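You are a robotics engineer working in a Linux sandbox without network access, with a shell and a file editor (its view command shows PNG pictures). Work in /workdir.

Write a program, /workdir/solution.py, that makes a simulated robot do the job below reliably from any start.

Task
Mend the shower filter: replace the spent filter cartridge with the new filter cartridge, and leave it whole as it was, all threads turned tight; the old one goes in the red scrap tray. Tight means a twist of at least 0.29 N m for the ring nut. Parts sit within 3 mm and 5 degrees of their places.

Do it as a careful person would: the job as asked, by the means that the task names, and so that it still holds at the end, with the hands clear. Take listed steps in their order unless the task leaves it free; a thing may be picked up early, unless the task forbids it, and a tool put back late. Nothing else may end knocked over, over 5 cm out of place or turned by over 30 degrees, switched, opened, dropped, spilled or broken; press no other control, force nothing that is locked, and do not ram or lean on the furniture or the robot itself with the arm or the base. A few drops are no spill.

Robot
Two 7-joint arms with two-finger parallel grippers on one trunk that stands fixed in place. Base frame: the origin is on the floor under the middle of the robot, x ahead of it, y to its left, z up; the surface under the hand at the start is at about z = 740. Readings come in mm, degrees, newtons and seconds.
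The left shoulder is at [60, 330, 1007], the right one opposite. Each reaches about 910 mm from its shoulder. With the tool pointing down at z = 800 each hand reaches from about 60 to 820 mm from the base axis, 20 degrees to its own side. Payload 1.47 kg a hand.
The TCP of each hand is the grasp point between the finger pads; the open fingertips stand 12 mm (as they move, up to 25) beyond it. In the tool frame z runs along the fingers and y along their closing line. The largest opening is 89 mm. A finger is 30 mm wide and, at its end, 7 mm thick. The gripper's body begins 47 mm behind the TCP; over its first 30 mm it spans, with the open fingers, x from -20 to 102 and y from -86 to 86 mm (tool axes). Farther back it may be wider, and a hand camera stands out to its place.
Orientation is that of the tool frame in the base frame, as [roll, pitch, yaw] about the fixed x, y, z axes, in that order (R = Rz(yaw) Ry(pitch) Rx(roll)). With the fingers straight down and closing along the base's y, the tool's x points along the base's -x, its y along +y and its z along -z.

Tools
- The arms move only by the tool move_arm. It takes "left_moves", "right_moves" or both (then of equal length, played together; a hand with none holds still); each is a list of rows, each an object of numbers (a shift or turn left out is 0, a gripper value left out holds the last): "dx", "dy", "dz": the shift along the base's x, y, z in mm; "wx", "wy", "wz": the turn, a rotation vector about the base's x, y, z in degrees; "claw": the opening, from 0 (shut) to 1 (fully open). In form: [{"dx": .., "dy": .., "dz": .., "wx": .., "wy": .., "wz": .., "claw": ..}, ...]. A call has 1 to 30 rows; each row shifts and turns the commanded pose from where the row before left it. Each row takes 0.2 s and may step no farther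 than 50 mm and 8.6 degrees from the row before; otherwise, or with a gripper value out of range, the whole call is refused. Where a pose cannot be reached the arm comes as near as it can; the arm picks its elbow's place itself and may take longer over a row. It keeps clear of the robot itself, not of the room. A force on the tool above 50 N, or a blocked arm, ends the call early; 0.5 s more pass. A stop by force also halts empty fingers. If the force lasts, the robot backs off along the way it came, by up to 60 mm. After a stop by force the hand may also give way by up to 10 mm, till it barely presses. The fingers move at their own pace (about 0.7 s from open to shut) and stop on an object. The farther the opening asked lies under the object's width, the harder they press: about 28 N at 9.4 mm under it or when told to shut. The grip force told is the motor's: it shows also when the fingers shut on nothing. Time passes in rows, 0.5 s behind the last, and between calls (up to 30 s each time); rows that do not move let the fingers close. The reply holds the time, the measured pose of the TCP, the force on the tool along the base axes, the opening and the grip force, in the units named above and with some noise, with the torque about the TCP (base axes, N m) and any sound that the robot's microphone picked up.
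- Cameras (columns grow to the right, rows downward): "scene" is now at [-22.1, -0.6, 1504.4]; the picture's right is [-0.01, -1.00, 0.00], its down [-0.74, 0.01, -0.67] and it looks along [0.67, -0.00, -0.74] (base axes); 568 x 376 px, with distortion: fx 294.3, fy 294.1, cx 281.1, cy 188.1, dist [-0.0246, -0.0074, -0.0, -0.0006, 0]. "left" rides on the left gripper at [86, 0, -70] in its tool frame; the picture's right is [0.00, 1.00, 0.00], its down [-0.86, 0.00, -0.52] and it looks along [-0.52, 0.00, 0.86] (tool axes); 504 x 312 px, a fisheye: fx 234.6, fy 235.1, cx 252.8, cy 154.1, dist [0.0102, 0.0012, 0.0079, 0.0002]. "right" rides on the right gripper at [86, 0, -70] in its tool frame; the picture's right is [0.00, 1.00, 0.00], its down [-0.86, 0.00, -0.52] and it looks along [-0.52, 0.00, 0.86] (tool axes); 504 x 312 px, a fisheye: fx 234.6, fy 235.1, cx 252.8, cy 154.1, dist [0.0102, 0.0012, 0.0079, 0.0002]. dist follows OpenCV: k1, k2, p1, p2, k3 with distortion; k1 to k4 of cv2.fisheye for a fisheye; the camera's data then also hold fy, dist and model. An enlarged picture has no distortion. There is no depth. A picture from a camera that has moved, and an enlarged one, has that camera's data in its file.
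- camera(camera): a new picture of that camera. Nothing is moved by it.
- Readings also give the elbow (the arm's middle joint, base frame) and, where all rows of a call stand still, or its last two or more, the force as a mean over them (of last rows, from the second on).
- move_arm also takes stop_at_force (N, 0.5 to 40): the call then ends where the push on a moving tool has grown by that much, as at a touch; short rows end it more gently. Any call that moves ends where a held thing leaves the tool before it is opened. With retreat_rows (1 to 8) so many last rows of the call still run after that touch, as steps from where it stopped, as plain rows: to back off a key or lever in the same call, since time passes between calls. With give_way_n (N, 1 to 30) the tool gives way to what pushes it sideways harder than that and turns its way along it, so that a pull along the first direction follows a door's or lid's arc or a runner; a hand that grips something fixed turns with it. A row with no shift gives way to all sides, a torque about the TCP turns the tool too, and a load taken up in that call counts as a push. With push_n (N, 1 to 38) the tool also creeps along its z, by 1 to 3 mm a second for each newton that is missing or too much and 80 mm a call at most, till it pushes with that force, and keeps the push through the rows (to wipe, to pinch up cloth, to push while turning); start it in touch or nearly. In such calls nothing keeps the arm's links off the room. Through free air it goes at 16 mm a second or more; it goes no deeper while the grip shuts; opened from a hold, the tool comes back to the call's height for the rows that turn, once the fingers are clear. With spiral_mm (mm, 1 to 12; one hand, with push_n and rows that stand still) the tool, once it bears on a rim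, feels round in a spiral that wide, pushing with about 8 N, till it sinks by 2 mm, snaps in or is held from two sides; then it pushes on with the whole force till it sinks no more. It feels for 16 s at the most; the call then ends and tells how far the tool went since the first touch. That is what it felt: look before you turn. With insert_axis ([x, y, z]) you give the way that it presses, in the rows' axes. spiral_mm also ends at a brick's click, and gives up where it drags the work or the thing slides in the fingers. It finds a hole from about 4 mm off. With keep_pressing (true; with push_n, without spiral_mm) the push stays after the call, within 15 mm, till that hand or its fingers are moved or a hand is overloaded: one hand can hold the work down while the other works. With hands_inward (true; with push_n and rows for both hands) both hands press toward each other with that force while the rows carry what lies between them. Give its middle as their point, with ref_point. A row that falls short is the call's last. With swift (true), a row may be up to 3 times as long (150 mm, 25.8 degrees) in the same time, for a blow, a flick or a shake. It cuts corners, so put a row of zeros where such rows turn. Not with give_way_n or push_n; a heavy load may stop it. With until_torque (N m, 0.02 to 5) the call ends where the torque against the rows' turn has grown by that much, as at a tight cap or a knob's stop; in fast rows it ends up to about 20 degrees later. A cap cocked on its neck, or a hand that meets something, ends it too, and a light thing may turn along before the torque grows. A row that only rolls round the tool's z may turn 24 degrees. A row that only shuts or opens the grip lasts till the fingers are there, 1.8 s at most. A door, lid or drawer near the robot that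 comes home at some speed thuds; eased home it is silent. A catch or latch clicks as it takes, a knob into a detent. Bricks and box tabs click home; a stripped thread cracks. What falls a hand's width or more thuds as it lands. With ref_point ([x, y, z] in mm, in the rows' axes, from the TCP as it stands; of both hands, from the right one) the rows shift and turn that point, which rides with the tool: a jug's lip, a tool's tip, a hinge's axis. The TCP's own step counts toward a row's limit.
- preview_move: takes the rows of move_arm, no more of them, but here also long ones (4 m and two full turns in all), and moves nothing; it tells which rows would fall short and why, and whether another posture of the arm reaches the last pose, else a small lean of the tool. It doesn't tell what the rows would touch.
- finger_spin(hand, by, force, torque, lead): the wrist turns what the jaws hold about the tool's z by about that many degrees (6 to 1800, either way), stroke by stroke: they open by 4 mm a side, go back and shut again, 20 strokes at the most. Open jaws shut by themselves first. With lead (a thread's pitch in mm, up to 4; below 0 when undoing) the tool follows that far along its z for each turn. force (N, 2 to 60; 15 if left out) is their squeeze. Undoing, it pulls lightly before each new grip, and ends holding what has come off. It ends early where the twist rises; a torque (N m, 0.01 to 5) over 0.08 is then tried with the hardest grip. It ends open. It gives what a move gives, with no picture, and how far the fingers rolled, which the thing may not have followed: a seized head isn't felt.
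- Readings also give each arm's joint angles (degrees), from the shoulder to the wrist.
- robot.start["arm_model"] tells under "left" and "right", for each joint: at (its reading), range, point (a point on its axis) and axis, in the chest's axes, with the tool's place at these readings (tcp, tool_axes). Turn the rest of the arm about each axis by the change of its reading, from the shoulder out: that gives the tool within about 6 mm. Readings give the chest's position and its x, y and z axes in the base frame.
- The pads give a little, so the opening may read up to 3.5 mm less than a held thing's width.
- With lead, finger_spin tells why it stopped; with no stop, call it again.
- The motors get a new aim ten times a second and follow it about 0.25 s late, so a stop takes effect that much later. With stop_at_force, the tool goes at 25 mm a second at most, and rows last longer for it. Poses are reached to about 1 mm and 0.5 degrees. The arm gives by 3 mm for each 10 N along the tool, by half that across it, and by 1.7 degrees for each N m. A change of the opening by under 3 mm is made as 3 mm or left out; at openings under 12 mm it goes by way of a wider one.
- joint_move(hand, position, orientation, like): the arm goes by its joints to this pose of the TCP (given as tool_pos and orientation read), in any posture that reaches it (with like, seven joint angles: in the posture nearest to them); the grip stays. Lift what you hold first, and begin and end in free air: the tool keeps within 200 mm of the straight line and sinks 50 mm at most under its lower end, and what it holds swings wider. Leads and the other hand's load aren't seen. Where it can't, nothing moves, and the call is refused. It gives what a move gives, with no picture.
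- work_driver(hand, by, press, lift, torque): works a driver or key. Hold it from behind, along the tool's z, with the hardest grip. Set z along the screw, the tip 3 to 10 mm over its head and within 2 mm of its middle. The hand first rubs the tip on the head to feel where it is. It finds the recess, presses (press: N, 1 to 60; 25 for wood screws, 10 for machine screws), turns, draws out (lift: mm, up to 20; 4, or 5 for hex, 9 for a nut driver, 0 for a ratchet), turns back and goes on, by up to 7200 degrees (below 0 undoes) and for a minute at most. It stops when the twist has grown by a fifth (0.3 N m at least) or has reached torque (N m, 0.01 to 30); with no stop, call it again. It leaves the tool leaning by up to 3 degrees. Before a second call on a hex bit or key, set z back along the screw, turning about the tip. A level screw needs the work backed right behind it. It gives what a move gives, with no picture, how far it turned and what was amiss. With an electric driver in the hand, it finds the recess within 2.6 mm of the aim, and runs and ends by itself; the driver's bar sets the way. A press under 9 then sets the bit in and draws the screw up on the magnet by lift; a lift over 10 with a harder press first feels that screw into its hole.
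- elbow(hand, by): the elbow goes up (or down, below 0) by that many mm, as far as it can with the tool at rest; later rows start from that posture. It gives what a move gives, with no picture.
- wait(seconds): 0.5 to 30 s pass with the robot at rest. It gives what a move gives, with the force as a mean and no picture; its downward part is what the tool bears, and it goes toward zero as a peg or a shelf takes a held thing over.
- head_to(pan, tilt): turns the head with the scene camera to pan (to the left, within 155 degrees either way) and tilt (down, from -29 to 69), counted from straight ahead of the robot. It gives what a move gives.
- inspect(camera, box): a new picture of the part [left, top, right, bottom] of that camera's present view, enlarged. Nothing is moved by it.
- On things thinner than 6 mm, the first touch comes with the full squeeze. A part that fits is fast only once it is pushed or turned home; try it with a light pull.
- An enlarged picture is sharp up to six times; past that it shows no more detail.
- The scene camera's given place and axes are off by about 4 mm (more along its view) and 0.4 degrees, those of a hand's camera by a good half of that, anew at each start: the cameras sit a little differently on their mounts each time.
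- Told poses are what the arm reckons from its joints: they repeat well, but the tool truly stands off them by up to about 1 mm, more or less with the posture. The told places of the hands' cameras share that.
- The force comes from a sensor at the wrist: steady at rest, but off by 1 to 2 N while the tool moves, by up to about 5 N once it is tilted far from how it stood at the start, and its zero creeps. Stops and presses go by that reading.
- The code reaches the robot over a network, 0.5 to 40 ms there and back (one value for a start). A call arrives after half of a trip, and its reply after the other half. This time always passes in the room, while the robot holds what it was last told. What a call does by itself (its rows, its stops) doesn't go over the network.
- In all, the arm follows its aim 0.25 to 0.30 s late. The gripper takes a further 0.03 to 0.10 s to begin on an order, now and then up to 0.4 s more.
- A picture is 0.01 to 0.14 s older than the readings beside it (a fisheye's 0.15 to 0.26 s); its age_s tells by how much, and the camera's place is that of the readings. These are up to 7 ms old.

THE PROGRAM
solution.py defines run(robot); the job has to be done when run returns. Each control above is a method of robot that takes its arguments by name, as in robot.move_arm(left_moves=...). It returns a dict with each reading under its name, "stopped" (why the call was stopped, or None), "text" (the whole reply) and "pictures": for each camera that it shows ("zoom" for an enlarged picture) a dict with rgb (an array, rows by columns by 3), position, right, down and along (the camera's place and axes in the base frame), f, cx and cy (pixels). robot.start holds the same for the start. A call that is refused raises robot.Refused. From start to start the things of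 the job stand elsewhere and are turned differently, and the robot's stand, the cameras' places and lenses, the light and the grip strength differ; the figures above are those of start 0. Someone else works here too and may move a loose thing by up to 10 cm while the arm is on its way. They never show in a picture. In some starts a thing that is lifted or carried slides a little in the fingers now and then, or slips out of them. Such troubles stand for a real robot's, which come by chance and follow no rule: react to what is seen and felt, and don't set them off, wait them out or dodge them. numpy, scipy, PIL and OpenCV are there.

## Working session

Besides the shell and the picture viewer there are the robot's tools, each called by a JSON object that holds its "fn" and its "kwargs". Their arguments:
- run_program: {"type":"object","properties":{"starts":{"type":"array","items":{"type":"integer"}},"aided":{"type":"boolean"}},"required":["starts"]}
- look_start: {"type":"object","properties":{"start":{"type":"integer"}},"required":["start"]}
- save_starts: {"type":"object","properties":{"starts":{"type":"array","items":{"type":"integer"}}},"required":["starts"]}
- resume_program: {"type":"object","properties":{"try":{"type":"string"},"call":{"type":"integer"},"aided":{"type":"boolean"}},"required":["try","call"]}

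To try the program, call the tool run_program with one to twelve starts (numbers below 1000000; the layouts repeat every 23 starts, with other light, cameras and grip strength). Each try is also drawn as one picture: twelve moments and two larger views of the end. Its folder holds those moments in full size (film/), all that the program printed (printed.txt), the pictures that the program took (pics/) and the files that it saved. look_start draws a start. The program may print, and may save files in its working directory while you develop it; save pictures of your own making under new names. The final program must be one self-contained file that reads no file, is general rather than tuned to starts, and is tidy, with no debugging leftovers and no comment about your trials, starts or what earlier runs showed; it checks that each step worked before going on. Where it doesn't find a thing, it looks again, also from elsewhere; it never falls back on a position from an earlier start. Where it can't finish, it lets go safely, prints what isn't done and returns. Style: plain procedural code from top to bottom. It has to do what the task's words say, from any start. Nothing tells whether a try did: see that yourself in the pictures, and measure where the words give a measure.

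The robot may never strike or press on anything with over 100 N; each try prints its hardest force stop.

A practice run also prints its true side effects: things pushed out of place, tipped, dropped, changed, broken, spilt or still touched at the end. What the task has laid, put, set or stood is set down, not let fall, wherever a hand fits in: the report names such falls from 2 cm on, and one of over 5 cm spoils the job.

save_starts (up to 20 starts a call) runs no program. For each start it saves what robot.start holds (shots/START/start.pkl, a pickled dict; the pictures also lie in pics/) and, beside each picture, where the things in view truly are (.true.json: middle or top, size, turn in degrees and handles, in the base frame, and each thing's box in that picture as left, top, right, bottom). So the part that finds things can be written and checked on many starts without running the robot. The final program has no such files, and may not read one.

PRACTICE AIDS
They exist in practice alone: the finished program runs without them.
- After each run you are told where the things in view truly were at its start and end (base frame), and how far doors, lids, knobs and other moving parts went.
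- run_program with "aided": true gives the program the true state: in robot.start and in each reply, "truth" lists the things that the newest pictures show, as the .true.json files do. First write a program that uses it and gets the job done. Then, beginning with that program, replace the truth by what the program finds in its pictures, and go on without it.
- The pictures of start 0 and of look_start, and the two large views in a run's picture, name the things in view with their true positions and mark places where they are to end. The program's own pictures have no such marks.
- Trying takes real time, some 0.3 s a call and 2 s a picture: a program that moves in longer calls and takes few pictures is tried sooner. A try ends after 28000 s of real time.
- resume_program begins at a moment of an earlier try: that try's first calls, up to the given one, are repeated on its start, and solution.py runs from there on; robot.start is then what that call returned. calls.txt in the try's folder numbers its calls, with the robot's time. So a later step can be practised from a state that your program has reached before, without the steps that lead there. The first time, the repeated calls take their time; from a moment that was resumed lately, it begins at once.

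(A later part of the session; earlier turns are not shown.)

```bash
cd /workdir && cat src/c_motion.py src/d_look.py
```

```text
# ---------------------------------------------------------------- moving the hands

def read_frame(job, hand):
    """The measured place and axes of the tool."""
    reply = job['reply']
    axes = Rotation.from_euler('xyz', reply[hand + '_orientation'], degrees=True).as_matrix()
    return np.array(reply[hand + '_tool_pos'], float), axes


def read_pose(job, hand):
    place, axes = read_frame(job, hand)
    heading = heading_of(axes[:, 1]) - 90
    return np.r_[place, heading, np.degrees(np.arctan2(axes[:, 2] @ level(heading), -axes[2, 2]))]


def read_width(job, hand):
    return job['reply'][hand + '_gripper_width']


def play(job, hand, rows, **stops):
    """Plays rows. Returns False if one of the given stops ended them, and raises at any other trouble."""
    for first in range(0, len(rows), 30):
        job['reply'] = job['robot'].move_arm(**{hand + '_moves': rows[first:first + 30]}, **stops)
        stopped, held = job['reply']['stopped'], job['held']
        if held and ('left the tool' in (stopped or '') or read_width(job, hand) < 2 * held['radius'] - 6):
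            job['held'] = None
            raise RuntimeError(f"the {held['label']} slipped out of the fingers")
        if stopped and stops:
            return False
        if stopped or 'out of reach' in job['reply']['text']:
            raise RuntimeError(f"the {hand} hand did not get there ({stopped or 'out of reach'})")
    return True


def follow(job, hand, poses, mm=25.0, degrees=7.0, **stops):
    """Moves through the poses in rows of at most so many mm and degrees."""
    place, axes = read_frame(job, hand)
    rows = []
    for pose in poses:
        shift = pose[:3] - place
        turn = Rotation.from_matrix(tool_axes(pose) @ axes.T).as_rotvec(degrees=True)
        count = int(max(np.linalg.norm(shift) / mm, np.linalg.norm(turn) / degrees)) + 1
        rows += [dict(zip(('dx', 'dy', 'dz', 'wx', 'wy', 'wz'), (np.r_[shift, turn] / count).tolist()))] * count
        place, axes = pose[:3], tool_axes(pose)
    return play(job, hand, rows + [{'dz': 0}], **stops)


def set_jaws(job, hand, width):
    play(job, hand, [{'claw': float(np.clip(width / 89, 0, 1))}, {'dz': 0}])


def obstacles(job, without=None):
    """All that stands on the table, as upright cylinders: x, y, radius and the height of the top."""
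    x, y, table = job['filter']
    things = [(x, y, 29, table + 32), (x, y, 24.5, table + 46), (x, y, 17, table + 53), (x, y, 5, table + 65),
              (x, y, 52, table + 7)]
    for side in (-1, 1):
        things += [(x, y + side * 42, 17, table + 29), (x, y + side * 46, 24, table + 10)]
    if job['tray'] is not None:
        things += [(*(job['tray'] + 72 * level(angle))[:2], 22, table + 27) for angle in range(0, 360, 30)]
    for name, part in job['parts'].items():
        if name != without and part['at'] != 'lost':
            radius, top = PARTS[name]['radius'], body_of(name, part['foot'], part['axis'])[:, 2].max()
            if part['at'] != 'filter':
                radius += 5
            elif name in ('old', 'new'):
                things.append((*part['foot'][:2], 7, top))
                top -= 13
            for z in np.linspace(0, PARTS[name]['height'], 1 if tilt_of(part['axis']) < 5 else 4):
                things.append((*(part['foot'] + part['axis'] * z)[:2], radius, top))
    return np.vstack([things, job['clutter']])


def side_gaps(points, things):
    return np.linalg.norm(points[:, None, :2] - things[:, :2], axis=-1) - things[:, 2]


def carried_points(job, hand):
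    """Points on the hand and on what it holds, in the tool frame."""
    points, held = hand_points(read_width(job, hand)), job['held']
    return np.vstack([points, body_of(held['name'], held['foot'], held['axis'])]) if held else points


def safe_height(job, pose, points, things):
    """The TCP's height at which these points pass over everything. An empty hand stays above all loose parts."""
    points = points @ tool_axes(pose).T + [pose[0], pose[1], 0]
    tops = np.where(side_gaps(points, things) < 14, things[:, 3], 0).max(1)
    return np.max(np.maximum(tops, job['filter'][2] + (0 if job['held'] else 92)) + 18 - points[:, 2])


def travel(job, hand, goal):
    """Takes the hand to the goal, or as low over it as is safe. A load is kept low over what it passes."""
    start = read_pose(job, hand)
    twists = twist_of(hand, start), twist_of(hand, goal)
    count = 2 + int(max(np.linalg.norm(goal[:2] - start[:2]) / 15, abs(twists[1] - twists[0]) / 5,
                        abs(goal[4] - start[4]) / 5))
    poses = np.linspace(start, goal, count)
    poses[:, 3] = twisted(hand, poses[:, :3], np.linspace(*twists, count))
    points, things = carried_points(job, hand), obstacles(job, job['held'] and job['held']['name'])
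    needed = np.array([safe_height(job, pose, points, things) for pose in poses])
    steps = abs(np.subtract.outer(range(count), range(count)))
    heights = (needed - 22 * np.maximum(steps - 1, 0)).max(1)
    if job['held']:
        poses[:, 2] = heights
    else:
        poses[:, 2] = np.maximum(poses[:, 2], heights)
    if poses[0, 2] > start[2] + 3:
        follow(job, hand, poses[:1], mm=20)
    follow(job, hand, [*poses[1:], np.r_[goal[:2], max(goal[2], needed[-1]), goal[3:]]], mm=30 if job['held'] else 45)


def go_to_station(job, hand, bearing, twist):
    """Draws the empty hand back and holds it high near its shoulder, with the elbow up and the wrist bent."""
    pose = read_pose(job, hand)
    out = (pose[:3] - shoulder(hand)) * [1, 1, 0]
    if np.linalg.norm(out) > 560 or pose[2] < 1000:
        travel(job, hand, np.r_[shoulder(hand) + unit(out) * min(500, np.linalg.norm(out)) + UP * 10, pose[3:]])
    pose = np.r_[shoulder(hand) + 330 * level(bearing) + UP * 55, bearing + SIDE[hand] * twist, 0]
    job['reply'] = job['robot'].joint_move(
        hand=hand, position=pose[:3].tolist(), like=[float(-SIDE[hand] * bearing), -29, 0, 129, 0, 80, float(twist - 180)],
        orientation=Rotation.from_matrix(tool_axes(pose)).as_euler('xyz', degrees=True).tolist())


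def park(job, hand):
    if hand not in job['parked']:
        go_to_station(job, hand, 30.0 * SIDE[hand], 45)
        job['parked'].add(hand)


def approach(job, hand, goal):
    """Brings the empty hand over the goal with the other one out of the way. Wide turns are made at a station."""
    park(job, 'left' if hand == 'right' else 'right')
    now, joints = read_pose(job, hand), job['reply'][hand + '_joint angles']
    if (hand in job['parked'] or abs(twist_of(hand, now) - twist_of(hand, goal)) > 100 or now[4] * goal[4] < -100
            or abs(joints[2]) > 20 or joints[5] < 3):
        go_to_station(job, hand, heading_of(goal[:3] - shoulder(hand)), twist_of(hand, goal))
        job['parked'].discard(hand)
    travel(job, hand, goal)


# ---------------------------------------------------------------- choosing grips

def strain(job, hand, pose, points, things):
    """How awkward a pose is for the arm and how close it comes to things; infinite where it will not do."""
    twist = twist_of(hand, pose)
    outward = abs(wrap(twist if pose[4] > 0 else twist - 180))
    spare = min(spare_reach(hand, pose), spare_reach(hand, raised(pose, 120)))
    if spare < 12 or abs(pose[4]) > 58 or not 14 < twist < 346 or (outward < 19 and abs(pose[4]) > 5):
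        return np.inf
    points = points @ tool_axes(pose).T + pose[:3]
    gaps = np.maximum(side_gaps(points, things), points[:, 2:] - things[:, 3]).min(0)
    if gaps.min() < 2.5 or points[:, 2].min() < job['filter'][2] + 1:
        return np.inf
    return (np.sum(ramp(gaps, 22, 0) ** 2) * 25 + 25 * ramp(spare, 70, 0) + 8 * ramp(outward, 35, 10)
            + abs(wrap(twist - 45)) / 15 + job['dice'].uniform(0, 6 * job['setbacks']))


def open_width(name):
    return 2 * PARTS[name]['radius'] + 17


def grip_pose(name, part, heading, lean, hold):
    """The pose at which the pads close on the part's axis, with their corners over its underside."""
    pose = np.r_[part['foot'] + part['axis'] * hold, heading, lean]
    axes = tool_axes(pose)
    underside = body_of(name, part['foot'], part['axis'])[:, 2].min()
    pose[2] = max(pose[2], underside + 2.8 + 10 * abs(axes[2, 2]) + 15 * abs(axes[2, 0]))
    pose[:3] -= axes[:, 2] * (finger_tip(2 * PARTS[name]['radius']) - 10)
    return pose


def in_tool(name, foot, axis, place, axes):
    return dict(PARTS[name], name=name, foot=(foot - place) @ axes, axis=axis @ axes)


def jaw_points(name):
    return np.vstack([hand_points(open_width(name)), hand_points(2 * PARTS[name]['radius'])])


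def grips(job, hand, name):
    """The ways for this hand to take the part, as (cost, pose, hold), best first."""
    part, things, points = job['parts'][name], obstacles(job, name), jaw_points(name)
    standing = abs(part['axis'][2]) > 0.985
    if standing:
        headings = twisted(hand, part['foot'], np.r_[23:114:10, 247:338:10])
        leans = (45, 35, 25, 10) if part['axis'][2] > 0 else (45, 40, -45)
    else:
        headings = heading_of(part['axis']) + np.array([0, 180])
        leans = (-50, -45, -38, -25, -12, 0, 12, 25, 38, 45, 50)
    found = []
    for rank, hold in enumerate(PARTS[name]['holds']):
        for lean in leans:
            for heading in headings:
                pose = grip_pose(name, part, heading, lean, hold)
                cost = strain(job, hand, pose, points, things) + 12 * rank + standing * abs(abs(lean) - 37) / 2
                if np.isfinite(cost):
                    found.append((cost, pose, hold))
    return sorted(found, key=lambda option: option[0])


def lay_pose(held, place, heading, pitch):
    """The pose at which the held part rests on place, with its axis pitched that far from upright along the heading."""
    lean = wrap(np.degrees(np.arctan2(-held['axis'][0], -held['axis'][2])) - pitch)
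    pose = np.r_[place, heading, lean]
    body = body_of(held['name'], held['foot'], held['axis']) @ tool_axes(pose).T
    pose[:3] -= [*body[:, :2].mean(0), body[:, 2].min()]
    return pose


def lay_options(job, hand, held, start, places, pitches):
    """The ways to set the held part down from the pose start, as (cost, pose, place, pitch), best first."""
    things, points = obstacles(job, held['name']), jaw_points(held['name'])
    found = []
    for place, extra in places:
        for pitch in pitches:
            twists = np.arange(23, 114, 10) if pitch == 0 or len(places) == 1 else np.array([80, 90, 100])
            for twist in twists if twist_of(hand, start) < 180 else 360 - twists:
                pose = lay_pose(held, place, twisted(hand, place, twist), pitch)
                cost = strain(job, hand, pose, points, things) + extra + np.linalg.norm(pose[:2] - start[:2]) / 15
                if np.isfinite(cost):
                    found.append((cost + abs(twist_of(hand, pose) - twist_of(hand, start)) / 20, pose, place, pitch))
    return sorted(found, key=lambda option: option[0])


def plan_move(job, name, places, pitches):
    """The best hand, grip pose and hold for bringing the part to one of the places; None if there is none."""
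    part, best, lowest = job['parts'][name], None, np.inf
    for hand in SIDE:
        tried = set()
        for cost, pose, hold in grips(job, hand, name):
            kind = pose[4], hold, twist_of(hand, pose) < 180
            cost += 10 * (hand != job['main'])
            if kind not in tried and cost < lowest:
                tried.add(kind)
                held = in_tool(name, part['foot'], part['axis'], pose[:3], tool_axes(pose))
                lays = lay_options(job, hand, held, pose, places, pitches)
                if lays and cost + lays[0][0] < lowest:
                    best, lowest = (hand, pose, hold), cost + lays[0][0]
    return best


def free_spots(job, name):
    """A few places on the table with room around them and in reach of both hands, as (place, cost)."""
    spots = np.array([(x, y, job['filter'][2]) for x in range(430, 660, 20) for y in range(-300, 301, 20)], float)
    room = side_gaps(spots, obstacles(job, name)).min(1)
    from_filter = np.linalg.norm(spots - job['filter'], axis=1)
    from_arms = np.max([np.linalg.norm((spots - shoulder(hand))[:, :2], axis=1) for hand in SIDE], 0)
    costs = 60 * ramp(room, 120, 50) + from_filter / 20 + 30 * ramp(from_arms, 680, 800)
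    costs[(room < 55) | (from_filter < 175)] = np.inf
    chosen = []
    while len(chosen) < 6 and np.isfinite(costs.min()):
        chosen.append((spots[costs.argmin()], costs.min()))
        costs[np.linalg.norm(spots - chosen[-1][0], axis=1) < 60] = np.inf
    return chosen


# ---------------------------------------------------------------- looking

def camera_mounts(job):
    """Each camera's place, axes and lens: the scene camera's in the base frame, the others' in the tool frame."""
    mounts = {}
    for camera, pic in job['reply']['pictures'].items():
        place, axes = (np.zeros(3), np.eye(3)) if camera == 'scene' else read_frame(job, camera)
        mounts[camera] = dict(eye=(pic['position'] - place) @ axes, f=pic['f'], centre=np.array([pic['cx'], pic['cy']]),
                              axes=axes.T @ np.column_stack([pic['right'], pic['down'], pic['along']]),
                              size=np.array(pic['rgb'].shape[1::-1]), error=np.zeros(3))
    return mounts


def zoom(job, camera, point, radius):
    """An enlarged picture of what lies within that radius of the point."""
    mount = job['mounts'][camera]
    place, axes = (np.zeros(3), np.eye(3)) if camera == 'scene' else read_frame(job, camera)
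    d = ((point - place) @ axes - mount['eye']) @ mount['axes']
    angle = np.arctan2(np.hypot(*d[:2]), d[2])
    pixel = mount['centre'] + mount['f'] * unit(d[:2]) * (np.tan(angle) if camera == 'scene' else angle)
    half = np.clip(mount['f'] * radius / np.linalg.norm(d), 30, mount['size'][1] / 2 - 2)
    pixel = np.clip(pixel, half, mount['size'] - half - 1)
    box = np.r_[pixel - half, pixel + half].astype(int).tolist()
    pic = job['robot'].inspect(camera=camera, box=box)['pictures']['zoom']
    return dict(rgb=cv2.GaussianBlur(np.asarray(pic['rgb'], np.float32), (0, 0), 0.8), f=pic['f'],
                centre=np.array([pic['cx'], pic['cy']]), eye=pic['position'] + axes @ mount['error'],
                axes=np.column_stack([pic['right'], pic['down'], pic['along']]))


def recognise(pic, name, foot, axis, reach, give):
    colour = colour_map(pic, name)
    foot, _ = match(pic, colour, name, foot, axis, square(reach, 1.0, frame_of(unit(foot - pic['eye']))))
    return fit(pic, colour, name, foot, axis, give)


def measure(job, hand, name, foot, axis, reach=8.0, give=0.1):
    """Measures a part that is about where it is thought to be. Returns its foot and axis, or None if it is not there."""
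    size = np.hypot(PARTS[name]['radius'], PARTS[name]['height'] / 2)
    pic = zoom(job, hand, middle_of(name, foot, axis), size + reach + 6)
    foot, axis, seen = recognise(pic, name, foot, axis, reach, give)
    return (foot, axis) if seen > 0.3 else None


def scene_pictures(job):
    for hand in SIDE:
        park(job, hand)
    return [zoom(job, 'scene', np.array([640.0, y, TABLE_GUESS]), 260) for y in (-220, 220)]


def find_filter(job):
    """Finds the filter by its green, brown and blue one above the other."""
    pics = scene_pictures(job)
    match = np.prod([cv2.GaussianBlur(top_view(pics, name, TABLE_GUESS + height), (0, 0), 4)
                     for name, height in (('strainer', 125), ('old', 95), ('nut', 45))], 0)
    if match.max() < 0.005:
        raise RuntimeError('the filter was not found')
    place_filter(job, np.r_[GRID.reshape(-1, 2)[match.argmax()], TABLE_GUESS])


def place_filter(job, place):
    job['filter'] = place
    for name in ('old', 'strainer', 'dome', 'nut'):
        job['parts'][name] = dict(at='filter', foot=seat_of(job, name), axis=UP)


def seat_of(job, name):
    return job['filter'] + UP * PARTS[name]['seat']


def measure_filter(job):
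    """Measures the strainer from several sides. That gives the filter's place and each hand camera's error."""
    rough, equations, values = job['filter'], [], []
    for hand in sorted(SIDE, key=lambda hand: SIDE[hand] * rough[1]):
        for twist, lean in ((25, 40), (45, 15), (85, 30), (50, 35)):
            pose = np.r_[job['filter'] + UP * 195, twisted(hand, job['filter'], twist), lean]
            if spare_reach(hand, pose) > 12:
                approach(job, hand, pose)
                found = measure(job, hand, 'strainer', seat_of(job, 'strainer'), UP, 10 if values else 20, 0.001)
                if found:
                    turned = -read_frame(job, hand)[1]
                    equations.append(np.hstack([np.eye(3), turned * (hand == 'left'), turned * (hand == 'right')]))
                    values.append(found[0] - UP * PARTS['strainer']['seat'])
                    place_filter(job, values[-1])
    if len(values) < 3:
        raise RuntimeError('the filter could not be measured')
    small_errors = 0.12 * np.eye(9)[3:]
    solution = np.linalg.lstsq(np.vstack([*equations, small_errors]), np.r_[np.ravel(values), np.zeros(6)], rcond=None)[0]
    place_filter(job, solution[:3])
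    job['mounts']['left']['error'], job['mounts']['right']['error'] = solution[3:6], solution[6:]


def find_tray(job, pics):
    """Finds the middle of the red tray. What hides a part of it does not count against it."""
    height = job['filter'][2] + 16
    disc = cv2.getStructuringElement(cv2.MORPH_ELLIPSE, (45, 45)).astype(np.float32)
    match = cv2.filter2D(top_view(pics, 'tray', height) - top_view(pics, 'table', height), -1, disc / disc.sum())
    if match.max() < 0.3:
        raise RuntimeError('the scrap tray was not found')
    job['tray'] = np.r_[GRID.reshape(-1, 2)[match.argmax()], job['filter'][2] + 4]


def survey(job):
    pics = scene_pictures(job)
    find_tray(job, pics)


def look_at(job, hand, name):
    part = job['parts'][name]
    found = measure(job, hand, name, part['foot'], part['axis'])
    if not found:
        part['at'] = 'lost'
        raise RuntimeError(f"the {PARTS[name]['label']} is not where it was")
    note_part(job, name, *found)


def note_part(job, name, foot, axis):
    """Notes a part's pose, and whether that is on the filter, in the tray or on the table."""
    middle, at = middle_of(name, foot, axis), 'table'
    if np.linalg.norm((middle - job['filter'])[:2]) < 22 and middle[2] > job['filter'][2] + 40:
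        at = 'filter'
    elif np.linalg.norm((middle - job['tray'])[:2]) < 50:
        at = 'tray'
    job['parts'][name] = dict(at=at, foot=foot, axis=axis)
```

```bash
cd /workdir && cat src/e_task.py dev/build.sh dev/wrap.py dev/x_truth.py dev/data.py dev/prof.py
```

```text
# ---------------------------------------------------------------- taking and setting down

def pick_up(job, name, hand, pose, hold):
    """Grips the part and lifts it clear. Returns False, with nothing done, if it is found elsewhere than planned."""
    planned = job['parts'][name]
    approach(job, hand, pose)
    set_jaws(job, hand, open_width(name))
    for height in (0, 0):
        look_at(job, hand, name)
        part = job['parts'][name]
        if np.linalg.norm(part['foot'] - planned['foot']) > 7 or part['axis'] @ planned['axis'] < 0.985:
            return False
        heading = pose[3]
        if abs(planned['axis'][2]) < 0.9:
            heading += wrap(heading_of(part['axis']) - heading_of(planned['axis']))
        goal = grip_pose(name, part, heading, pose[4], hold)
        over = np.r_[goal[:2], read_pose(job, hand)[2], goal[3:]]
        if not follow(job, hand, [over, goal], mm=5, stop_at_force=7):
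            raise RuntimeError(f"the fingers met something on their way to the {PARTS[name]['label']}")
    set_jaws(job, hand, 2 * PARTS[name]['radius'] - 14)
    if abs(read_width(job, hand) - 2 * PARTS[name]['radius'] + 0.5) > 4:
        set_jaws(job, hand, open_width(name))
        raise RuntimeError(f"the {PARTS[name]['label']} is not between the fingers")
    note_hold(job, hand, name)
    lift_off(job, hand)
    return True


def note_hold(job, hand, name):
    part = job['parts'][name]
    job['held'] = dict(in_tool(name, part['foot'], part['axis'], *read_frame(job, hand)), hand=hand)
    job['held']['foot'][1] = job['held']['axis'][1] = 0
    part['at'] = 'lost'


def lift_off(job, hand):
    """Lifts the gripped part from where it sits. If it does not come, it is eased back and let go."""
    start, held = read_pose(job, hand), job['held']
    if not lift_clear(job, hand):
        lower(job, hand, start)
        if held['name'] == 'nut' and job['thread'] == 'free':
            job['thread'] = 'engaged'
        let_go(job, hand)
        raise RuntimeError(f"the {held['label']} did not come off")


def lift_clear(job, hand):
    pose = read_pose(job, hand)
    pose[2] = safe_height(job, pose, carried_points(job, hand), obstacles(job, job['held']['name']))
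    return follow(job, hand, [pose], mm=5, stop_at_force=12)


def held_pose(job):
    place, axes = read_frame(job, job['held']['hand'])
    return place + axes @ job['held']['foot'], axes @ job['held']['axis']


def check_hold(job, hand):
    """Measures how the part sits in the fingers, as it may have slid."""
    found = measure(job, hand, job['held']['name'], *held_pose(job))
    if found:
        job['held'].update(in_tool(job['held']['name'], *found, *read_frame(job, hand)))
        job['held']['axis'] = unit(job['held']['axis'] * [1, 0, 1])


def let_go(job, hand):
    """Opens the fingers, rises and looks how the part was left."""
    name, (foot, axis) = job['held']['name'], held_pose(job)
    job['held'] = None
    set_jaws(job, hand, open_width(name))
    note_part(job, name, foot, axis)
    pose = read_pose(job, hand)
    pose[2] = max(pose[2] + 40, safe_height(job, pose, carried_points(job, hand), obstacles(job)))
    follow(job, hand, [pose], mm=15)
    look_at(job, hand, name)


def lower(job, hand, pose):
    """Lowers the held part by touch. Returns whether it went as deep as the pose, within a little."""
    for force in (3.5, 9):
        follow(job, hand, [raised(pose, -2.5)], mm=2, stop_at_force=force)
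        if read_pose(job, hand)[2] < pose[2] + 2:
            return True
    return False


def set_down(job, places, pitches):
    """Carries the held part to the best of the places and sets it down there."""
    hand, held = job['held']['hand'], job['held']
    check_hold(job, hand)
    options = lay_options(job, hand, held, read_pose(job, hand), places, pitches)
    if not options:
        raise RuntimeError(f"the {held['label']} cannot be set down as it is held")
    _, pose, place, pitch = options[0]
    for aside in ((0, 0), (0, 0), (1.5, 0), (-1.5, 0), (0, 1.5), (0, -1.5)):
        travel(job, hand, pose)
        check_hold(job, hand)
        pose = lay_pose(held, place + [*aside, 0], pose[3], pitch)
        for _ in range(2):
            follow(job, hand, [np.r_[pose[:2], read_pose(job, hand)[2], pose[3:]]])
        if lower(job, hand, pose):
            return let_go(job, hand)
        lift_clear(job, hand)
    raise RuntimeError(f"the {held['label']} did not go down")


def move_part(job, name, places, pitches):
    """Tries to bring a part to one of the places. Returns False if no hand can."""
    plan = plan_move(job, name, places, pitches)
    if plan and pick_up(job, name, *plan):
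        set_down(job, places, pitches)
    return plan is not None


def put_on_table(job, name):
    """Stands a part on a free spot. One that cannot be righted in one go is laid so that it can be next time."""
    spots = free_spots(job, name)
    if not (move_part(job, name, spots, [0]) or move_part(job, name, spots, [90, -90])):
        raise RuntimeError(f"no hand can take the {PARTS[name]['label']}")


# ---------------------------------------------------------------- the ring nut

def nut_pose(job, heading):
    part = dict(foot=np.r_[job['filter'][:2], job['parts']['nut']['foot'][2]], axis=UP)
    return grip_pose('nut', part, heading, 45, PARTS['nut']['holds'][0])


def plan_swing(job):
    """The hand and the range of headings, counterclockwise, in which it can swing the nut the farthest."""
    things, points = obstacles(job, 'nut'), jaw_points('nut')
    best, score = None, 30
    for hand in SIDE:
        for twists, bonus in ((range(23, 94, 5), 10), (range(337, 266, -5), 0)):
            run_of = []
            for twist in twists:
                pose = nut_pose(job, twisted(hand, job['filter'], twist))
                run_of = run_of + [pose[3]] if np.isfinite(strain(job, hand, pose, points, things)) else []
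                value = 5 * len(run_of) + bonus + spare_reach(hand, pose) / 20 if len(run_of) > 7 else 0
                if value > score:
                    best, score = (hand, min(run_of), max(run_of)), value
    return best


def swing(job, hand, start, end, degrees, **stops):
    """Swings the hand about the filter's axis from one heading to another."""
    headings = np.linspace(start, end, int(abs(end - start) / (degrees - 0.3)) + 2)[1:]
    return follow(job, hand, [nut_pose(job, heading) for heading in headings], degrees=degrees, **stops)


def reach_for_nut(job, hand, heading):
    approach(job, hand, nut_pose(job, heading))
    set_jaws(job, hand, open_width('nut'))
    if not follow(job, hand, [nut_pose(job, heading)], mm=5, stop_at_force=7):
        raise RuntimeError('the fingers met something on their way to the ring nut')


def grip_nut(job, hand):
    follow(job, hand, [nut_pose(job, read_pose(job, hand)[3])])
    set_jaws(job, hand, 44)
    if abs(read_width(job, hand) - 57.5) > 3:
        raise RuntimeError('the ring nut is not between the fingers')


def wind_nut(job, angle):
    """Keeps track of the nut's height on the thread."""
    nut = job['parts']['nut']
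    nut['foot'] = np.r_[nut['foot'][:2], max(nut['foot'][2] + PITCH * angle / 360, seat_of(job, 'nut')[2])]


def unscrew(job, hand, first, last):
    """Undoes the nut stroke by stroke till it follows a light pull, and puts it aside."""
    reach_for_nut(job, hand, first)
    job['thread'] = 'engaged'
    for _ in range(int(10 * 360 / (last - first))):
        grip_nut(job, hand)
        swing(job, hand, first, last, 8)
        wind_nut(job, last - first)
        before = read_frame(job, hand)[0]
        play(job, hand, [{'dz': 1.8}, {'dz': 1.8}, {'dz': 0}])
        rise = read_frame(job, hand)[0][2] - before[2]
        if rise > 2.2:
            job['thread'] = 'free'
            job['parts']['nut']['foot'] += UP * rise
            note_hold(job, hand, 'nut')
            lift_off(job, hand)
            return set_down(job, free_spots(job, 'nut'), [0])
        set_jaws(job, hand, open_width('nut'))
        swing(job, hand, last, first, 8)
    raise RuntimeError('the ring nut did not come free')


def read_twist(job, hand):
    """The torque about the filter's axis, as a mean of several readings."""
    values = []
    for _ in range(6):
        play(job, hand, [{'dz': 0}])
        arm = (read_frame(job, hand)[0] - job['filter']) / 1000
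        values.append(job['reply'][hand + '_ft_torque'][2] + np.cross(arm, job['reply'][hand + '_wrist_force'])[2])
    return np.mean(values)


def nip_up(job, hand, start):
    """From an open hand at the heading start, turns the nut on in small steps. Returns whether it got tight."""
    zero = read_twist(job, hand)
    grip_nut(job, hand)
    torque = 0
    for _ in range(20):
        pivot = (job['filter'] - read_frame(job, hand)[0]) * [1, 1, 0]
        play(job, hand, [{'wz': -0.6}] * 2 + [{'dz': 0}], ref_point=pivot.tolist())
        last, torque = torque, read_twist(job, hand) - zero
        if torque > TIGHT and last > TIGHT - 0.15:
            return True
    return False


def screw_on(job, hand, first, last):
    """Does the nut up stroke by stroke till it resists, and then nips it up."""
    reach_for_nut(job, hand, last)
    job['thread'] = 'engaged'
    for _ in range(int(10 * 360 / (last - first))):
        grip_nut(job, hand)
        resisted = not swing(job, hand, last, first, 3, until_torque=0.22)
        heading = first + wrap(read_pose(job, hand)[3] - first)
        wind_nut(job, heading - last)
        set_jaws(job, hand, open_width('nut'))
        swing(job, hand, heading, last, 8)
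        if resisted:
            tight = nip_up(job, hand, last)
            set_jaws(job, hand, open_width('nut'))
            if tight:
                job['thread'] = 'tight'
                follow(job, hand, [raised(read_pose(job, hand), 40)], mm=15)
                return look_at(job, hand, 'nut')
            swing(job, hand, first + wrap(read_pose(job, hand)[3] - first), last, 8)
    raise RuntimeError('the ring nut did not get tight')


def work_nut(job, action):
    """Unscrews the nut or screws it on, first clearing the way of a new cartridge that stands in it."""
    plan = plan_swing(job)
    if plan is None and job['parts']['new']['at'] == 'table':
        return put_on_table(job, 'new')
    if plan is None:
        raise RuntimeError('there is no room to turn the ring nut')
    job['main'] = plan[0]
    action(job, *plan)


# ---------------------------------------------------------------- the job

def is_seated(job, name):
    part = job['parts'][name]
    off = part['foot'] - seat_of(job, name)
    return (part['at'] == 'filter' and np.hypot(*off[:2]) < 2.8 and tilt_of(part['axis']) < 5
            and -3 < off[2] < 2.8 + THREAD_LENGTH * (name == 'nut' and job['thread'] != 'tight'))


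def next_step(job):
    """Does the first thing that is not yet as it should be. Returns False when there is none."""
    parts = job['parts']
    built = 0
    while built < len(BUILD_ORDER) and is_seated(job, BUILD_ORDER[built]):
        built += 1
    in_the_way = [name for name in ['old'] + BUILD_ORDER[built:] if parts[name]['at'] == 'filter']
    if 'nut' in in_the_way and job['thread'] != 'free':
        work_nut(job, unscrew)
    elif in_the_way and in_the_way[-1] != 'old':
        put_on_table(job, in_the_way[-1])
    elif parts['old']['at'] != 'tray':
        if not move_part(job, 'old', [(job['tray'], 0)], [0, 90, -90]):
            put_on_table(job, 'old')
    elif built < len(BUILD_ORDER):
        name = BUILD_ORDER[built]
        place = seat_of(job, name) + UP * THREAD_LENGTH * (name == 'nut')
        if tilt_of(parts[name]['axis']) > 10 or not move_part(job, name, [(place, 0)], [0]):
            put_on_table(job, name)
    elif job['thread'] != 'tight':
        work_nut(job, screw_on)
    else:
        return False
    return True


def run(robot):
    job = dict(robot=robot, reply=robot.start, held=None, tray=None, clutter=np.zeros((0, 4)), parts={},
               filter=np.array([2000.0, 0.0, TABLE_GUESS]), thread='tight', main='right', setbacks=0, parked=set(),
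               dice=np.random.default_rng(0))
    job['mounts'] = camera_mounts(job)
    find_filter(job)
    measure_filter(job)
    survey(job)
    for _ in range(30):
        if not next_step(job):
            break
    for hand in SIDE:
        park(job, hand)
#!/bin/bash
# build.sh final | build.sh dev "truth names" extra.py
cd /workdir
cat src/a_head.py src/b_vision.py src/c_motion.py src/d_look.py src/e_task.py > dev/sol.py
cp dev/sol.py solution.py
if [ "$1" != final ]; then
python3 - "$2" "$3" <<'P'
import sys
extra = open('dev/'+sys.argv[2]).read() if sys.argv[2] else ''
open('solution.py','a').write('\nUSE_TRUTH = %r\nEXTRA = %r\n' % (sys.argv[1].split(), extra) + open('dev/wrap.py').read())
P
fi
python3 -c "import ast;ast.parse(open('solution.py').read())"; wc -l dev/sol.py

# ---- practice wrapper
import sys, traceback, pickle, time
np.set_printoptions(precision=1, suppress=True, linewidth=200)
NAMES = dict(old='spent filter cartridge', new='new filter cartridge', strainer='strainer ring', dome='clear filter dome', nut='ring nut')
D = dict(truth={}, recs=[], n=0, last=None, job=None)
def _note(r):
    t = r.get('truth') or []
    t = t['things'] if isinstance(t, dict) else t
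    D['last'] = {x['name']: x for x in t}
    D['truth'].update(D['last'])
def _true(name, guess_axis=UP):
    t = D['last'].get(NAMES[name])
    if not t: return None
    a = UP if t['tilt'] < 1 else np.sin(np.radians(t['tilt']))*level(float(t['yaw']))+UP*np.cos(np.radians(t['tilt']))
    if 1 <= t['tilt'] < 20: a = guess_axis
    return np.array(t['centre'])-a*PARTS[name]['height']/2, a, t
class Spy:
    def __init__(s, robot): s.r = robot; s.start = robot.start; s.Refused = robot.Refused
    def inspect(s, **k):
        r = s.r.inspect(**k); _note(r); D['n'] += 1
        job = D['job']; cam = k['camera']
        D['recs'].append(dict(n=D['n'], camera=cam, truth=D['last'], t=job['reply']['time_s'], error=job['mounts'][cam]['error'].copy(),
            frame=None if cam == 'scene' else read_frame(job, cam), width=None if cam == 'scene' else read_width(job, cam), held=job['held'] and dict(job['held']),
            parts={k: dict(v) for k, v in job['parts'].items()}, filter=job['filter'].copy()))
        return r
    def move_arm(s, **k):
        r = s.r.move_arm(**k); h = 'left' if 'left_moves' in k else 'right'
        extra = [l for l in r['text'].split('\n') if not l.startswith(('left_','right_','time_s','chest','head pan','left joints','right joints','stops so far')) and 'as was asked' not in l]
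        if extra: print('      t=%.0f'%r['time_s'], h, r[h+'_tool_pos'], 'F', r[h+'_wrist_force'], [e[:110] for e in extra])
        q = r[h+'_joint angles']
        if (q[5] < 4 or abs(q[6]) > 173 or abs(q[4]) > 170 or abs(q[2]) > 25) and r['time_s'] > D.get('jt', 0)+25 and not D.update(jt=r['time_s']): print('      JOINTS', h, q)
        return r
    def __getattr__(s, k): return getattr(s.r, k)
_mounts = camera_mounts
def camera_mounts(job):
    D['job'] = job
    return _mounts(job)
def _logged(f, show=lambda *a: ''):
    def g(job, *a, **k):
        print('%s t=%.0f' % (f.__name__, job['reply']['time_s']), show(job, *a))
        return f(job, *a, **k)
    return g
pick_up = _logged(pick_up, lambda job, n, h, p, hold: f'{n} {h} {p} twist {twist_of(h,p):.0f} hold {hold}')
lower = _logged(lower, lambda job, h, p: f'{p} twist {twist_of(h,p):.0f} now {read_pose(job,h)} held {job["held"]["foot"]}')
let_go = _logged(let_go, lambda job, h: f'{read_pose(job,h)}')
unscrew = _logged(unscrew, lambda job, h, a, b: f'{h} {a:.0f} {b:.0f}')
screw_on = _logged(screw_on, lambda job, h, a, b: f'{h} {a:.0f} {b:.0f}')
nip_up = _logged(nip_up, lambda job, *a: f"{job['parts']['nut']['foot']}")
_rt = read_twist
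def read_twist(job, hand):
    v = _rt(job, hand); print('   twist %.2f at %.1f' % (v, read_pose(job, hand)[3]), job['reply'][hand+'_wrist_force']); return v
_measure, _fit = measure, fit
def fit(*a, **k):
    out = _fit(*a, **k); D['seen'] = out[2]; return out
def measure(job, hand, name, foot, axis, *a, **k):
    out = _measure(job, hand, name, foot, axis, *a, **k)
    D['recs'][-1].update(name=name, foot=foot, axis=axis, out=out)
    t = _true(name, axis)
    print('   #%d %s %s seen %.2f' % (D['n'], hand[0], name, D['seen']), 'None' if out is None else '%s tilt %.1f moved %s' % (out[0], tilt_of(out[1]), out[0]-foot),
          '' if t is None else '| true %s tilt %s' % (t[2]['centre'], t[2]['tilt']), '' if t is None or out is None else 'err %s' % (middle_of(name, *out)-t[2]['centre']))
    if USE_TRUTH and name in USE_TRUTH and t is not None and job['tray'] is not None:
        if np.linalg.norm(t[0]-foot) < 0.9: return foot, axis
        return t[:2]
    return out
_mf = measure_filter
def measure_filter(job):
    print('rough filter', job['filter']); _mf(job)
    print('filter', job['filter'], 'errors', job['mounts']['left']['error'], job['mounts']['right']['error'])
exec(EXTRA)
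_run = run
def run(robot):
    out = sys.stdout; sys.stdout = open('log.txt', 'w'); t0 = time.process_time()
    _note(robot.start)
    try: _run(Spy(robot))
    except Exception as e: traceback.print_exc(file=sys.stdout); print('EXC', repr(e), file=out)
    print('END t=%.0f cpu=%.0f setbacks=%d' % (D['job']['reply']['time_s'], time.process_time()-t0, D['job']['setbacks']), file=out)
    pickle.dump(D['recs'], open('recs.pkl', 'wb'))
    sys.stdout.close(); sys.stdout = out
_survey = survey
def survey(job):
    _survey(job); print('tray', job['tray'])
    t = D['truth'][NAMES['new']]
    job['parts']['new'] = dict(at='table', foot=np.array(t['centre'])-UP*36, axis=UP)
import sys, json, glob, pickle, time, os, numpy as np, cv2
np.set_printoptions(precision=2, suppress=True, linewidth=200)
src = ''.join(open('/workdir/src/'+f).read() for f in sorted(os.listdir('/workdir/src')) if f.endswith('.py'))
exec(compile(src, 'sol', 'exec'))
NAMES = dict(old='spent filter cartridge', new='new filter cartridge', strainer='strainer ring', dome='clear filter dome', nut='ring nut')
GAIN = {}
def records(pattern):
    out = []
    for d in sorted(glob.glob('/workdir/runs/'+pattern)):
        if not os.path.exists(d+'/recs.pkl'): continue
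        rs = pickle.load(open(d+'/recs.pkl','rb')); zs = sorted(glob.glob(d+'/pics/*zoom.json'), key=lambda f: int(os.path.basename(f).split('_')[0]))
        zs = zs[len(zs)-len(rs):] if len(zs) >= len(rs) else zs
        for r, z in zip(rs, zs):
            r['path'] = z[:-5]; r['run'] = os.path.basename(d); out.append(r)
    return out
def load(r, error=None):
    p = json.load(open(r['path']+'.json')); im = cv2.imread(r['path']+'.png')[:, :, ::-1]
    e = r['error'] if error is None else error
    eye = np.array(p['position']) + (e if r['frame'] is None else r['frame'][1]@e)
    key = r['run'], r['camera']
    if key not in GAIN:
        f0 = os.path.dirname(r['path'])+'/000_%s.png' % r['camera']
        GAIN[key] = r.get('gain') if r.get('gain') is not None else white_balance(cv2.imread(f0)[:, :, ::-1])
    d = np.linalg.norm((r['point'] if 'point' in r else middle_of(r['name'], r['foot'], r['axis']) if 'name' in r else np.array([640,0,740]))-eye)
    return dict(raw=im, scale=p['f']/d, rgb=cv2.GaussianBlur(im.astype(np.float32), (0,0), 0.8)*GAIN[key], f=p['f'], centre=np.array([p['cx'], p['cy']]), eye=eye,
                axes=np.column_stack([p['right'], p['down'], p['along']]), flip=r['camera'] != 'scene')
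def draw(p, name=None, foot=None, axis=None, size=378, text='', img=None):
    im = p['raw'][:, :, ::-1] if img is None else np.dstack([np.clip(img*255,0,255)]*3)
    k = size/im.shape[1]
    im = cv2.resize((255*(im/255)**.7).astype(np.uint8), (size, int(round(im.shape[0]*k))), interpolation=cv2.INTER_AREA if k < 1 else cv2.INTER_LINEAR)
    if name and foot is not None:
        for a in project(p, outline(name, foot, axis, p['eye'])[0]):
            if abs(a).max() < 5000: cv2.circle(im, (int((a[0]+.5)*k), int((a[1]+.5)*k)), 0 if size < 500 else 1, (0,255,255), -1)
    im = np.ascontiguousarray(im[::-1, ::-1] if p['flip'] else im)
    im = cv2.copyMakeBorder(im, 0, max(0, size-im.shape[0]), 0, 0, cv2.BORDER_CONSTANT)[:size]
    cv2.putText(im, text, (3,14), 0, .45, (0,0,0), 3); cv2.putText(im, text, (3,14), 0, .45, (255,255,255), 1)
    return im
def sheet(ims, cols=4, name='m0.png'):
    ims = list(ims)+[ims[0]*0]*(-len(ims) % cols)
    cv2.imwrite('/workdir/'+name, np.vstack([np.hstack(ims[i:i+cols]) for i in range(0, len(ims), cols)]))
def true_pose(r, name):
    t = r['truth'].get(NAMES[name])
    if not t: return None
    if t['tilt'] <= 1: a = UP
    else: return None
    return np.array(t['centre'])-a*PARTS[name]['height']/2, a
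from data import *
R = [r for r in records(sys.argv[1]) if r.get('name') and r['camera'] != 'scene' and true_pose(r, r['name'])]
final = {}
for r in R: final[r['run'], r['camera']] = r['error']
for name in sys.argv[2:]:
    prof = np.array(PROFILE[name], float)[:, :2]; acc = {}; errs = []
    for r in [r for r in R if r['name'] == name and not r['held']][::1 if name != 'strainer' else 2]:
        p = load(r, final[r['run'], r['camera']]); col = part_colours(p, name); f0, a = true_pose(r, name)
        seat = PARTS[name]['seat']+740
        f0[2] = 740 if f0[2] < 742 else seat if abs(f0[2]-seat) < 1.1 else f0[2]
        s, f, a = fit(p, col, name, f0, a, (1e-3, 1e-3))
        if s < .25 or np.linalg.norm(f-f0) > 4: continue
        v = unit(f0-p['eye']); errs.append([(f-f0)@v, (f-f0)[2], s])
        side = p['axes'][:,0]; f0 = f0+side*((f-f0)@side)
        pts, out, wh = outline(name, f0, a, p['eye']); px = project(p, pts); nm = project(p, pts+out)-px
        off, q = find_edges(p, col, wh, px, unit(nm), 1.8*p['scale']); gap = off/np.linalg.norm(nm,axis=1)
        loc = pts-f0; rz = np.c_[np.hypot(loc[:,0],loc[:,1]), loc[:,2]]; rad = unit(loc*[1,1,0])
        for k in range(len(pts)):
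            if q[k] < .7: continue
            d = np.linalg.norm(prof-rz[k], axis=1); key = 'v %.1f %.1f' % tuple(prof[d.argmin()]) if d.min() < .005 else 'side %.1f' % rz[k,0]
            acc.setdefault(key, []).append((out[k]@rad[k], out[k][2], gap[k]))
    errs = np.array(errs); print(name, len(errs), 'depth/z/seen mean', errs.mean(0), 'sd', errs.std(0))
    for key, v in acc.items():
        v = np.array(v); x = np.zeros(2)
        if len(v) < 40: continue
        for w in (1.5,.8,.5,.4,.4):
            W = 1/(1+((v[:,2]-v[:,:2]@x)/w)**2)**2
            x = np.linalg.solve(v[:,:2].T@(v[:,:2]*W[:,None])+np.eye(2)*.5, v[:,:2].T@(W*v[:,2]))
        print('   ', key, len(v), 'dr dz', x, 'mad %.2f' % np.median(abs(v[:,2]-v[:,:2]@x)))
```

```bash
cd /workdir && ls runs | tr '\n' ' '; ls runs/018_start0 runs/018_start0/pics | head -40; cat shots/0/pics/000_scene.true.json 2>/dev/null | head -c 2500; ls shots/0 shots/0/pics; grep -A22 nip_up runs/018_start0/log.txt | head -40; grep -A22 nip_up runs/018_start7/log.txt | head -30
```

```text
003_start0 004_start12 005_start12 006_start12 007_start12 008_start12 009_start12 010_start0 010_start1 010_start10 010_start11 010_start13 010_start14 010_start15 010_start16 010_start20 010_start3 010_start5 010_start6 011_start0 012_start1 012_start10 012_start11 012_start13 012_start14 012_start15 012_start16 012_start3 012_start5 012_start6 013_start3 014_start3 015_start3 016_start3 017_start3 018_start0 018_start15 018_start2 018_start5 018_start7 018_start9 runs/018_start0:
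calls.txt
film
film.png
log.txt
pics
printed.txt
recs.pkl
solution.py

runs/018_start0/pics:
000_left.json
000_left.png
000_right.json
000_right.png
000_scene.json
000_scene.png
003_zoom.json
003_zoom.png
004_zoom.json
004_zoom.png
009_zoom.json
009_zoom.png
011_zoom.json
011_zoom.png
013_zoom.json
013_zoom.png
020_zoom.json
020_zoom.png
022_zoom.json
022_zoom.png
024_zoom.json
024_zoom.png
027_zoom.json
027_zoom.png
031_zoom.json
031_zoom.png
032_zoom.json
032_zoom.png
286_zoom.json
{"time_s": 0.0, "things": [{"name": "new filter cartridge", "centre": [541.0, -120.0, 776.0], "size": [32.0, 32.0, 72.0], "yaw": -98.0, "tilt": 0, "foot_top_z": [740.0, 812.0], "box": [312, 203, 325, 223]}, {"name": "strainer ring", "centre": [658.0, -100.0, 862.0], "size": [33.0, 33.0, 14.0], "yaw": -90.0, "tilt": 0, "foot_top_z": [855.0, 869.0], "box": [306, 161, 316, 171]}, {"name": "clear filter dome", "centre": [658.0, -100.0, 832.0], "size": [49.0, 49.0, 93.0], "yaw": -90.0, "tilt": 0, "foot_top_z": [786.0, 879.0], "box": [303, 159, 318, 186]}, {"name": "ring nut", "centre": [658.0, -100.0, 785.0], "size": [58.0, 58.0, 18.0], "yaw": -90.0, "tilt": 0, "foot_top_z": [776.0, 794.0], "box": [300, 176, 318, 191]}, {"name": "spent filter cartridge", "centre": [658.0, -100.0, 829.0], "size": [32.0, 32.0, 72.0], "yaw": -90.0, "tilt": 0, "foot_top_z": [793.0, 865.0], "box": [304, 164, 315, 185]}, {"name": "scrap", "top": [698.0, 160.0, 744.0], "size": [124.0, 104.0], "yaw": -90.0}]}shots/0:
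pics
start.pkl

shots/0/pics:
000_left.json
000_left.png
000_left.true.json
000_right.json
000_right.png
000_right.true.json
000_scene.json
000_scene.png
000_scene.true.json
nip_up t=1043 [ 658.  -100.   776.9]
   twist -0.15 at -2.1 [0.1, 1.4, 0.3]
      JOINTS right [47.2, 36.4, -31.0, 108.1, -96.8, 3.0, -53.9]
   twist 0.06 at -3.1 [-0.7, 1.6, 0.1]
   twist -0.04 at -4.2 [1.2, 1.7, 0.0]
   twist -0.07 at -5.5 [0.2, 1.4, -0.2]
   twist 0.16 at -6.7 [0.7, 0.5, -0.1]
      JOINTS right [47.8, 35.9, -29.5, 109.6, -85.2, 8.3, -61.2]
   twist 0.03 at -7.9 [0.5, 0.4, -0.4]
   twist 0.00 at -9.1 [-0.7, 2.4, 0.1]
   twist -0.12 at -10.2 [-0.9, 1.9, 0.0]
   twist -0.15 at -11.3 [-2.2, 2.2, -0.1]
   twist -0.05 at -12.6 [-3.1, 0.2, -0.2]
      JOINTS right [47.6, 35.4, -26.8, 109.9, -76.8, 14.0, -64.8]
   twist 0.03 at -13.7 [-2.9, 1.3, -0.2]
   twist 0.33 at -14.6 [-3.4, -0.3, -0.3]
   twist 0.35 at -15.9 [-1.8, 0.0, -0.3]
   #50 r nut seen 0.39 [657.7 -99.6 775.5] tilt 2.1 moved [-0.3  0.4 -1.4] | true [658.0, -100.0, 785.0] tilt 0 err [ 0.   0.3 -0.5]
nip_up t=1039 [ 708.2 -150.6  776.5]
   twist -0.10 at -7.6 [-0.1, 1.0, 0.4]
      JOINTS right [42.5, 41.8, -34.2, 103.5, -79.2, -0.7, -69.1]
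   twist -0.14 at -8.6 [-1.4, 1.4, 0.6]
   twist 0.06 at -9.8 [-3.2, 0.4, -0.5]
   twist 0.29 at -11.1 [-1.2, 0.3, 0.8]
   twist 0.16 at -12.2 [-0.4, 1.6, 1.1]
      JOINTS right [41.4, 40.3, -30.1, 104.3, -72.1, 6.2, -72.6]
   twist -0.22 at -13.8 [1.4, -1.0, 3.0]
   twist -0.04 at -15.0 [0.7, -1.7, 1.7]
   twist 0.05 at -16.3 [-1.8, -2.2, 1.9]
   twist 0.05 at -17.2 [-3.0, -1.9, 2.1]
      JOINTS right [41.6, 40.0, -27.7, 103.9, -67.2, 12.5, -73.7]
   twist 0.19 at -18.4 [-1.8, -2.7, 1.1]
   twist -0.01 at -19.6 [-3.2, -1.1, 1.6]
   twist 0.09 at -20.8 [-2.8, -1.7, 0.1]
   twist -0.30 at -21.8 [-0.3, 2.4, 0.6]
      JOINTS right [41.5, 40.3, -25.7, 102.7, -62.5, 18.0, -74.1]
   twist 0.47 at -23.1 [0.3, -0.7, 0.3]
   twist -0.04 at -24.3 [1.2, -2.9, 0.3]
   twist -0.36 at -25.5 [-0.6, -1.3, 2.2]
   twist -0.03 at -26.5 [-0.9, -1.7, 1.3]
   twist 0.43 at -27.8 [2.8, -1.9, 0.8]
```

View /workdir/start0/pics/000_scene.png

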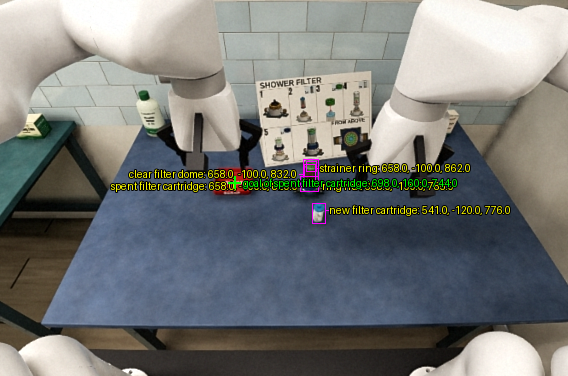

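```bash
cd /workdir && for s in 0 7 15; do echo == $s; sed -n '/screw_on/,$p' runs/018_start$s/log.txt | grep -v JOINTS | cut -c1-200; cat runs/018_start$s/printed.txt; done; tail -40 runs/018_start7/calls.txt | cut -c1-200
```

```text
== 0
screw_on t=640 right -72 -2
      t=1041 right [649.7, -98.2, 805.9] F [0.8, 1.2, 0.5] ['stopped in row 6 (right hand): the torque grew by the amount asked; the commanded pose is now the measured one']
nip_up t=1043 [ 658.  -100.   776.9]
   twist -0.15 at -2.1 [0.1, 1.4, 0.3]
   twist 0.06 at -3.1 [-0.7, 1.6, 0.1]
   twist -0.04 at -4.2 [1.2, 1.7, 0.0]
   twist -0.07 at -5.5 [0.2, 1.4, -0.2]
   twist 0.16 at -6.7 [0.7, 0.5, -0.1]
   twist 0.03 at -7.9 [0.5, 0.4, -0.4]
   twist 0.00 at -9.1 [-0.7, 2.4, 0.1]
   twist -0.12 at -10.2 [-0.9, 1.9, 0.0]
   twist -0.15 at -11.3 [-2.2, 2.2, -0.1]
   twist -0.05 at -12.6 [-3.1, 0.2, -0.2]
   twist 0.03 at -13.7 [-2.9, 1.3, -0.2]
   twist 0.33 at -14.6 [-3.4, -0.3, -0.3]
   twist 0.35 at -15.9 [-1.8, 0.0, -0.3]
   #50 r nut seen 0.39 [657.7 -99.6 775.5] tilt 2.1 moved [-0.3  0.4 -1.4] | true [658.0, -100.0, 785.0] tilt 0 err [ 0.   0.3 -0.5]
END t=1126 cpu=5 setbacks=0
== 7
screw_on t=632 right -72 -7
      t=1037 right [702.1, -146.0, 805.5] F [1.7, 1.4, 0.7] ['stopped in row 11 (right hand): the torque grew by the amount asked; the commanded pose is now the measured on']
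nip_up t=1039 [ 708.2 -150.6  776.5]
   twist -0.10 at -7.6 [-0.1, 1.0, 0.4]
   twist -0.14 at -8.6 [-1.4, 1.4, 0.6]
   twist 0.06 at -9.8 [-3.2, 0.4, -0.5]
   twist 0.29 at -11.1 [-1.2, 0.3, 0.8]
   twist 0.16 at -12.2 [-0.4, 1.6, 1.1]
   twist -0.22 at -13.8 [1.4, -1.0, 3.0]
   twist -0.04 at -15.0 [0.7, -1.7, 1.7]
   twist 0.05 at -16.3 [-1.8, -2.2, 1.9]
   twist 0.05 at -17.2 [-3.0, -1.9, 2.1]
   twist 0.19 at -18.4 [-1.8, -2.7, 1.1]
   twist -0.01 at -19.6 [-3.2, -1.1, 1.6]
   twist 0.09 at -20.8 [-2.8, -1.7, 0.1]
   twist -0.30 at -21.8 [-0.3, 2.4, 0.6]
   twist 0.47 at -23.1 [0.3, -0.7, 0.3]
   twist -0.04 at -24.3 [1.2, -2.9, 0.3]
   twist -0.36 at -25.5 [-0.6, -1.3, 2.2]
   twist -0.03 at -26.5 [-0.9, -1.7, 1.3]
   twist 0.43 at -27.8 [2.8, -1.9, 0.8]
   twist 0.15 at -29.0 [-0.5, -1.6, 2.7]
   twist 0.72 at -29.8 [-0.2, -2.4, 1.5]
   twist 0.74 at -31.1 [0.6, -3.3, 0.4]
   #48 r nut seen 0.43 [ 708.1 -149.   775.5] tilt 2.1 moved [-0.1  1.6 -1. ] | true [708.0, -150.0, 785.0] tilt 0 err [ 0.3  0.7 -0.5]
END t=1173 cpu=5 setbacks=0
== 15
screw_on t=686 right -59 6
      t=1110 right [650.7, 2.3, 805.1] F [2.1, 3.3, 0.4] ['stopped in row 12 (right hand): the torque grew by the amount asked; the commanded pose is now the measured on']
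nip_up t=1113 [657.9   0.1 776.1]
   twist -0.11 at 5.8 [0.3, 1.1, 0.3]
   twist 0.13 at 4.7 [-0.3, -0.1, 0.0]
   twist 0.18 at 3.5 [0.6, -0.1, -0.2]
   twist 0.02 at 2.4 [0.4, 1.0, -0.3]
   twist 0.31 at 1.3 [1.7, 1.0, -0.3]
   twist 0.13 at 0.1 [0.2, 1.1, 0.8]
   twist 0.50 at -0.9 [-0.3, -0.3, 0.7]
   twist 0.33 at -2.0 [1.4, -0.3, 0.0]
   twist 0.44 at -3.4 [0.4, -0.2, 0.8]
   #54 r nut seen 0.47 [656.5   0.3 776.6] tilt 0.7 moved [-1.3  0.2  0.5] | true [658.0, 0.0, 785.0] tilt 0 err [-1.4  0.3  0.6]
END t=1175 cpu=5 setbacks=0
654 1135.4 s move_arm
655 1136.1 s move_arm
656 1136.9 s move_arm
657 1137.6 s move_arm
658 1138.4 s move_arm
659 1139.2 s move_arm
660 1140.3 s move_arm
661 1141.1 s move_arm
662 1141.8 s move_arm
663 1142.6 s move_arm
664 1143.3 s move_arm
665 1144.1 s move_arm
666 1144.9 s move_arm
667 1146.0 s move_arm
668 1146.8 s move_arm
669 1147.5 s move_arm
670 1148.3 s move_arm
671 1149.0 s move_arm
672 1149.8 s move_arm
673 1150.6 s move_arm
674 1151.7 s move_arm
675 1152.5 s move_arm
676 1153.2 s move_arm
677 1154.0 s move_arm
678 1154.8 s move_arm
679 1155.5 s move_arm
680 1156.3 s move_arm
681 1157.4 s move_arm
682 1158.2 s move_arm
683 1159.0 s move_arm
684 1159.7 s move_arm
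685 1160.5 s move_arm
686 1161.2 s move_arm
687 1162.0 s move_arm
688 1164.0 s move_arm
689 1165.3 s move_arm
690 1165.4 s inspect
691 1167.0 s move_arm
692 1170.3 s move_arm
693 1172.6 s joint_move
```

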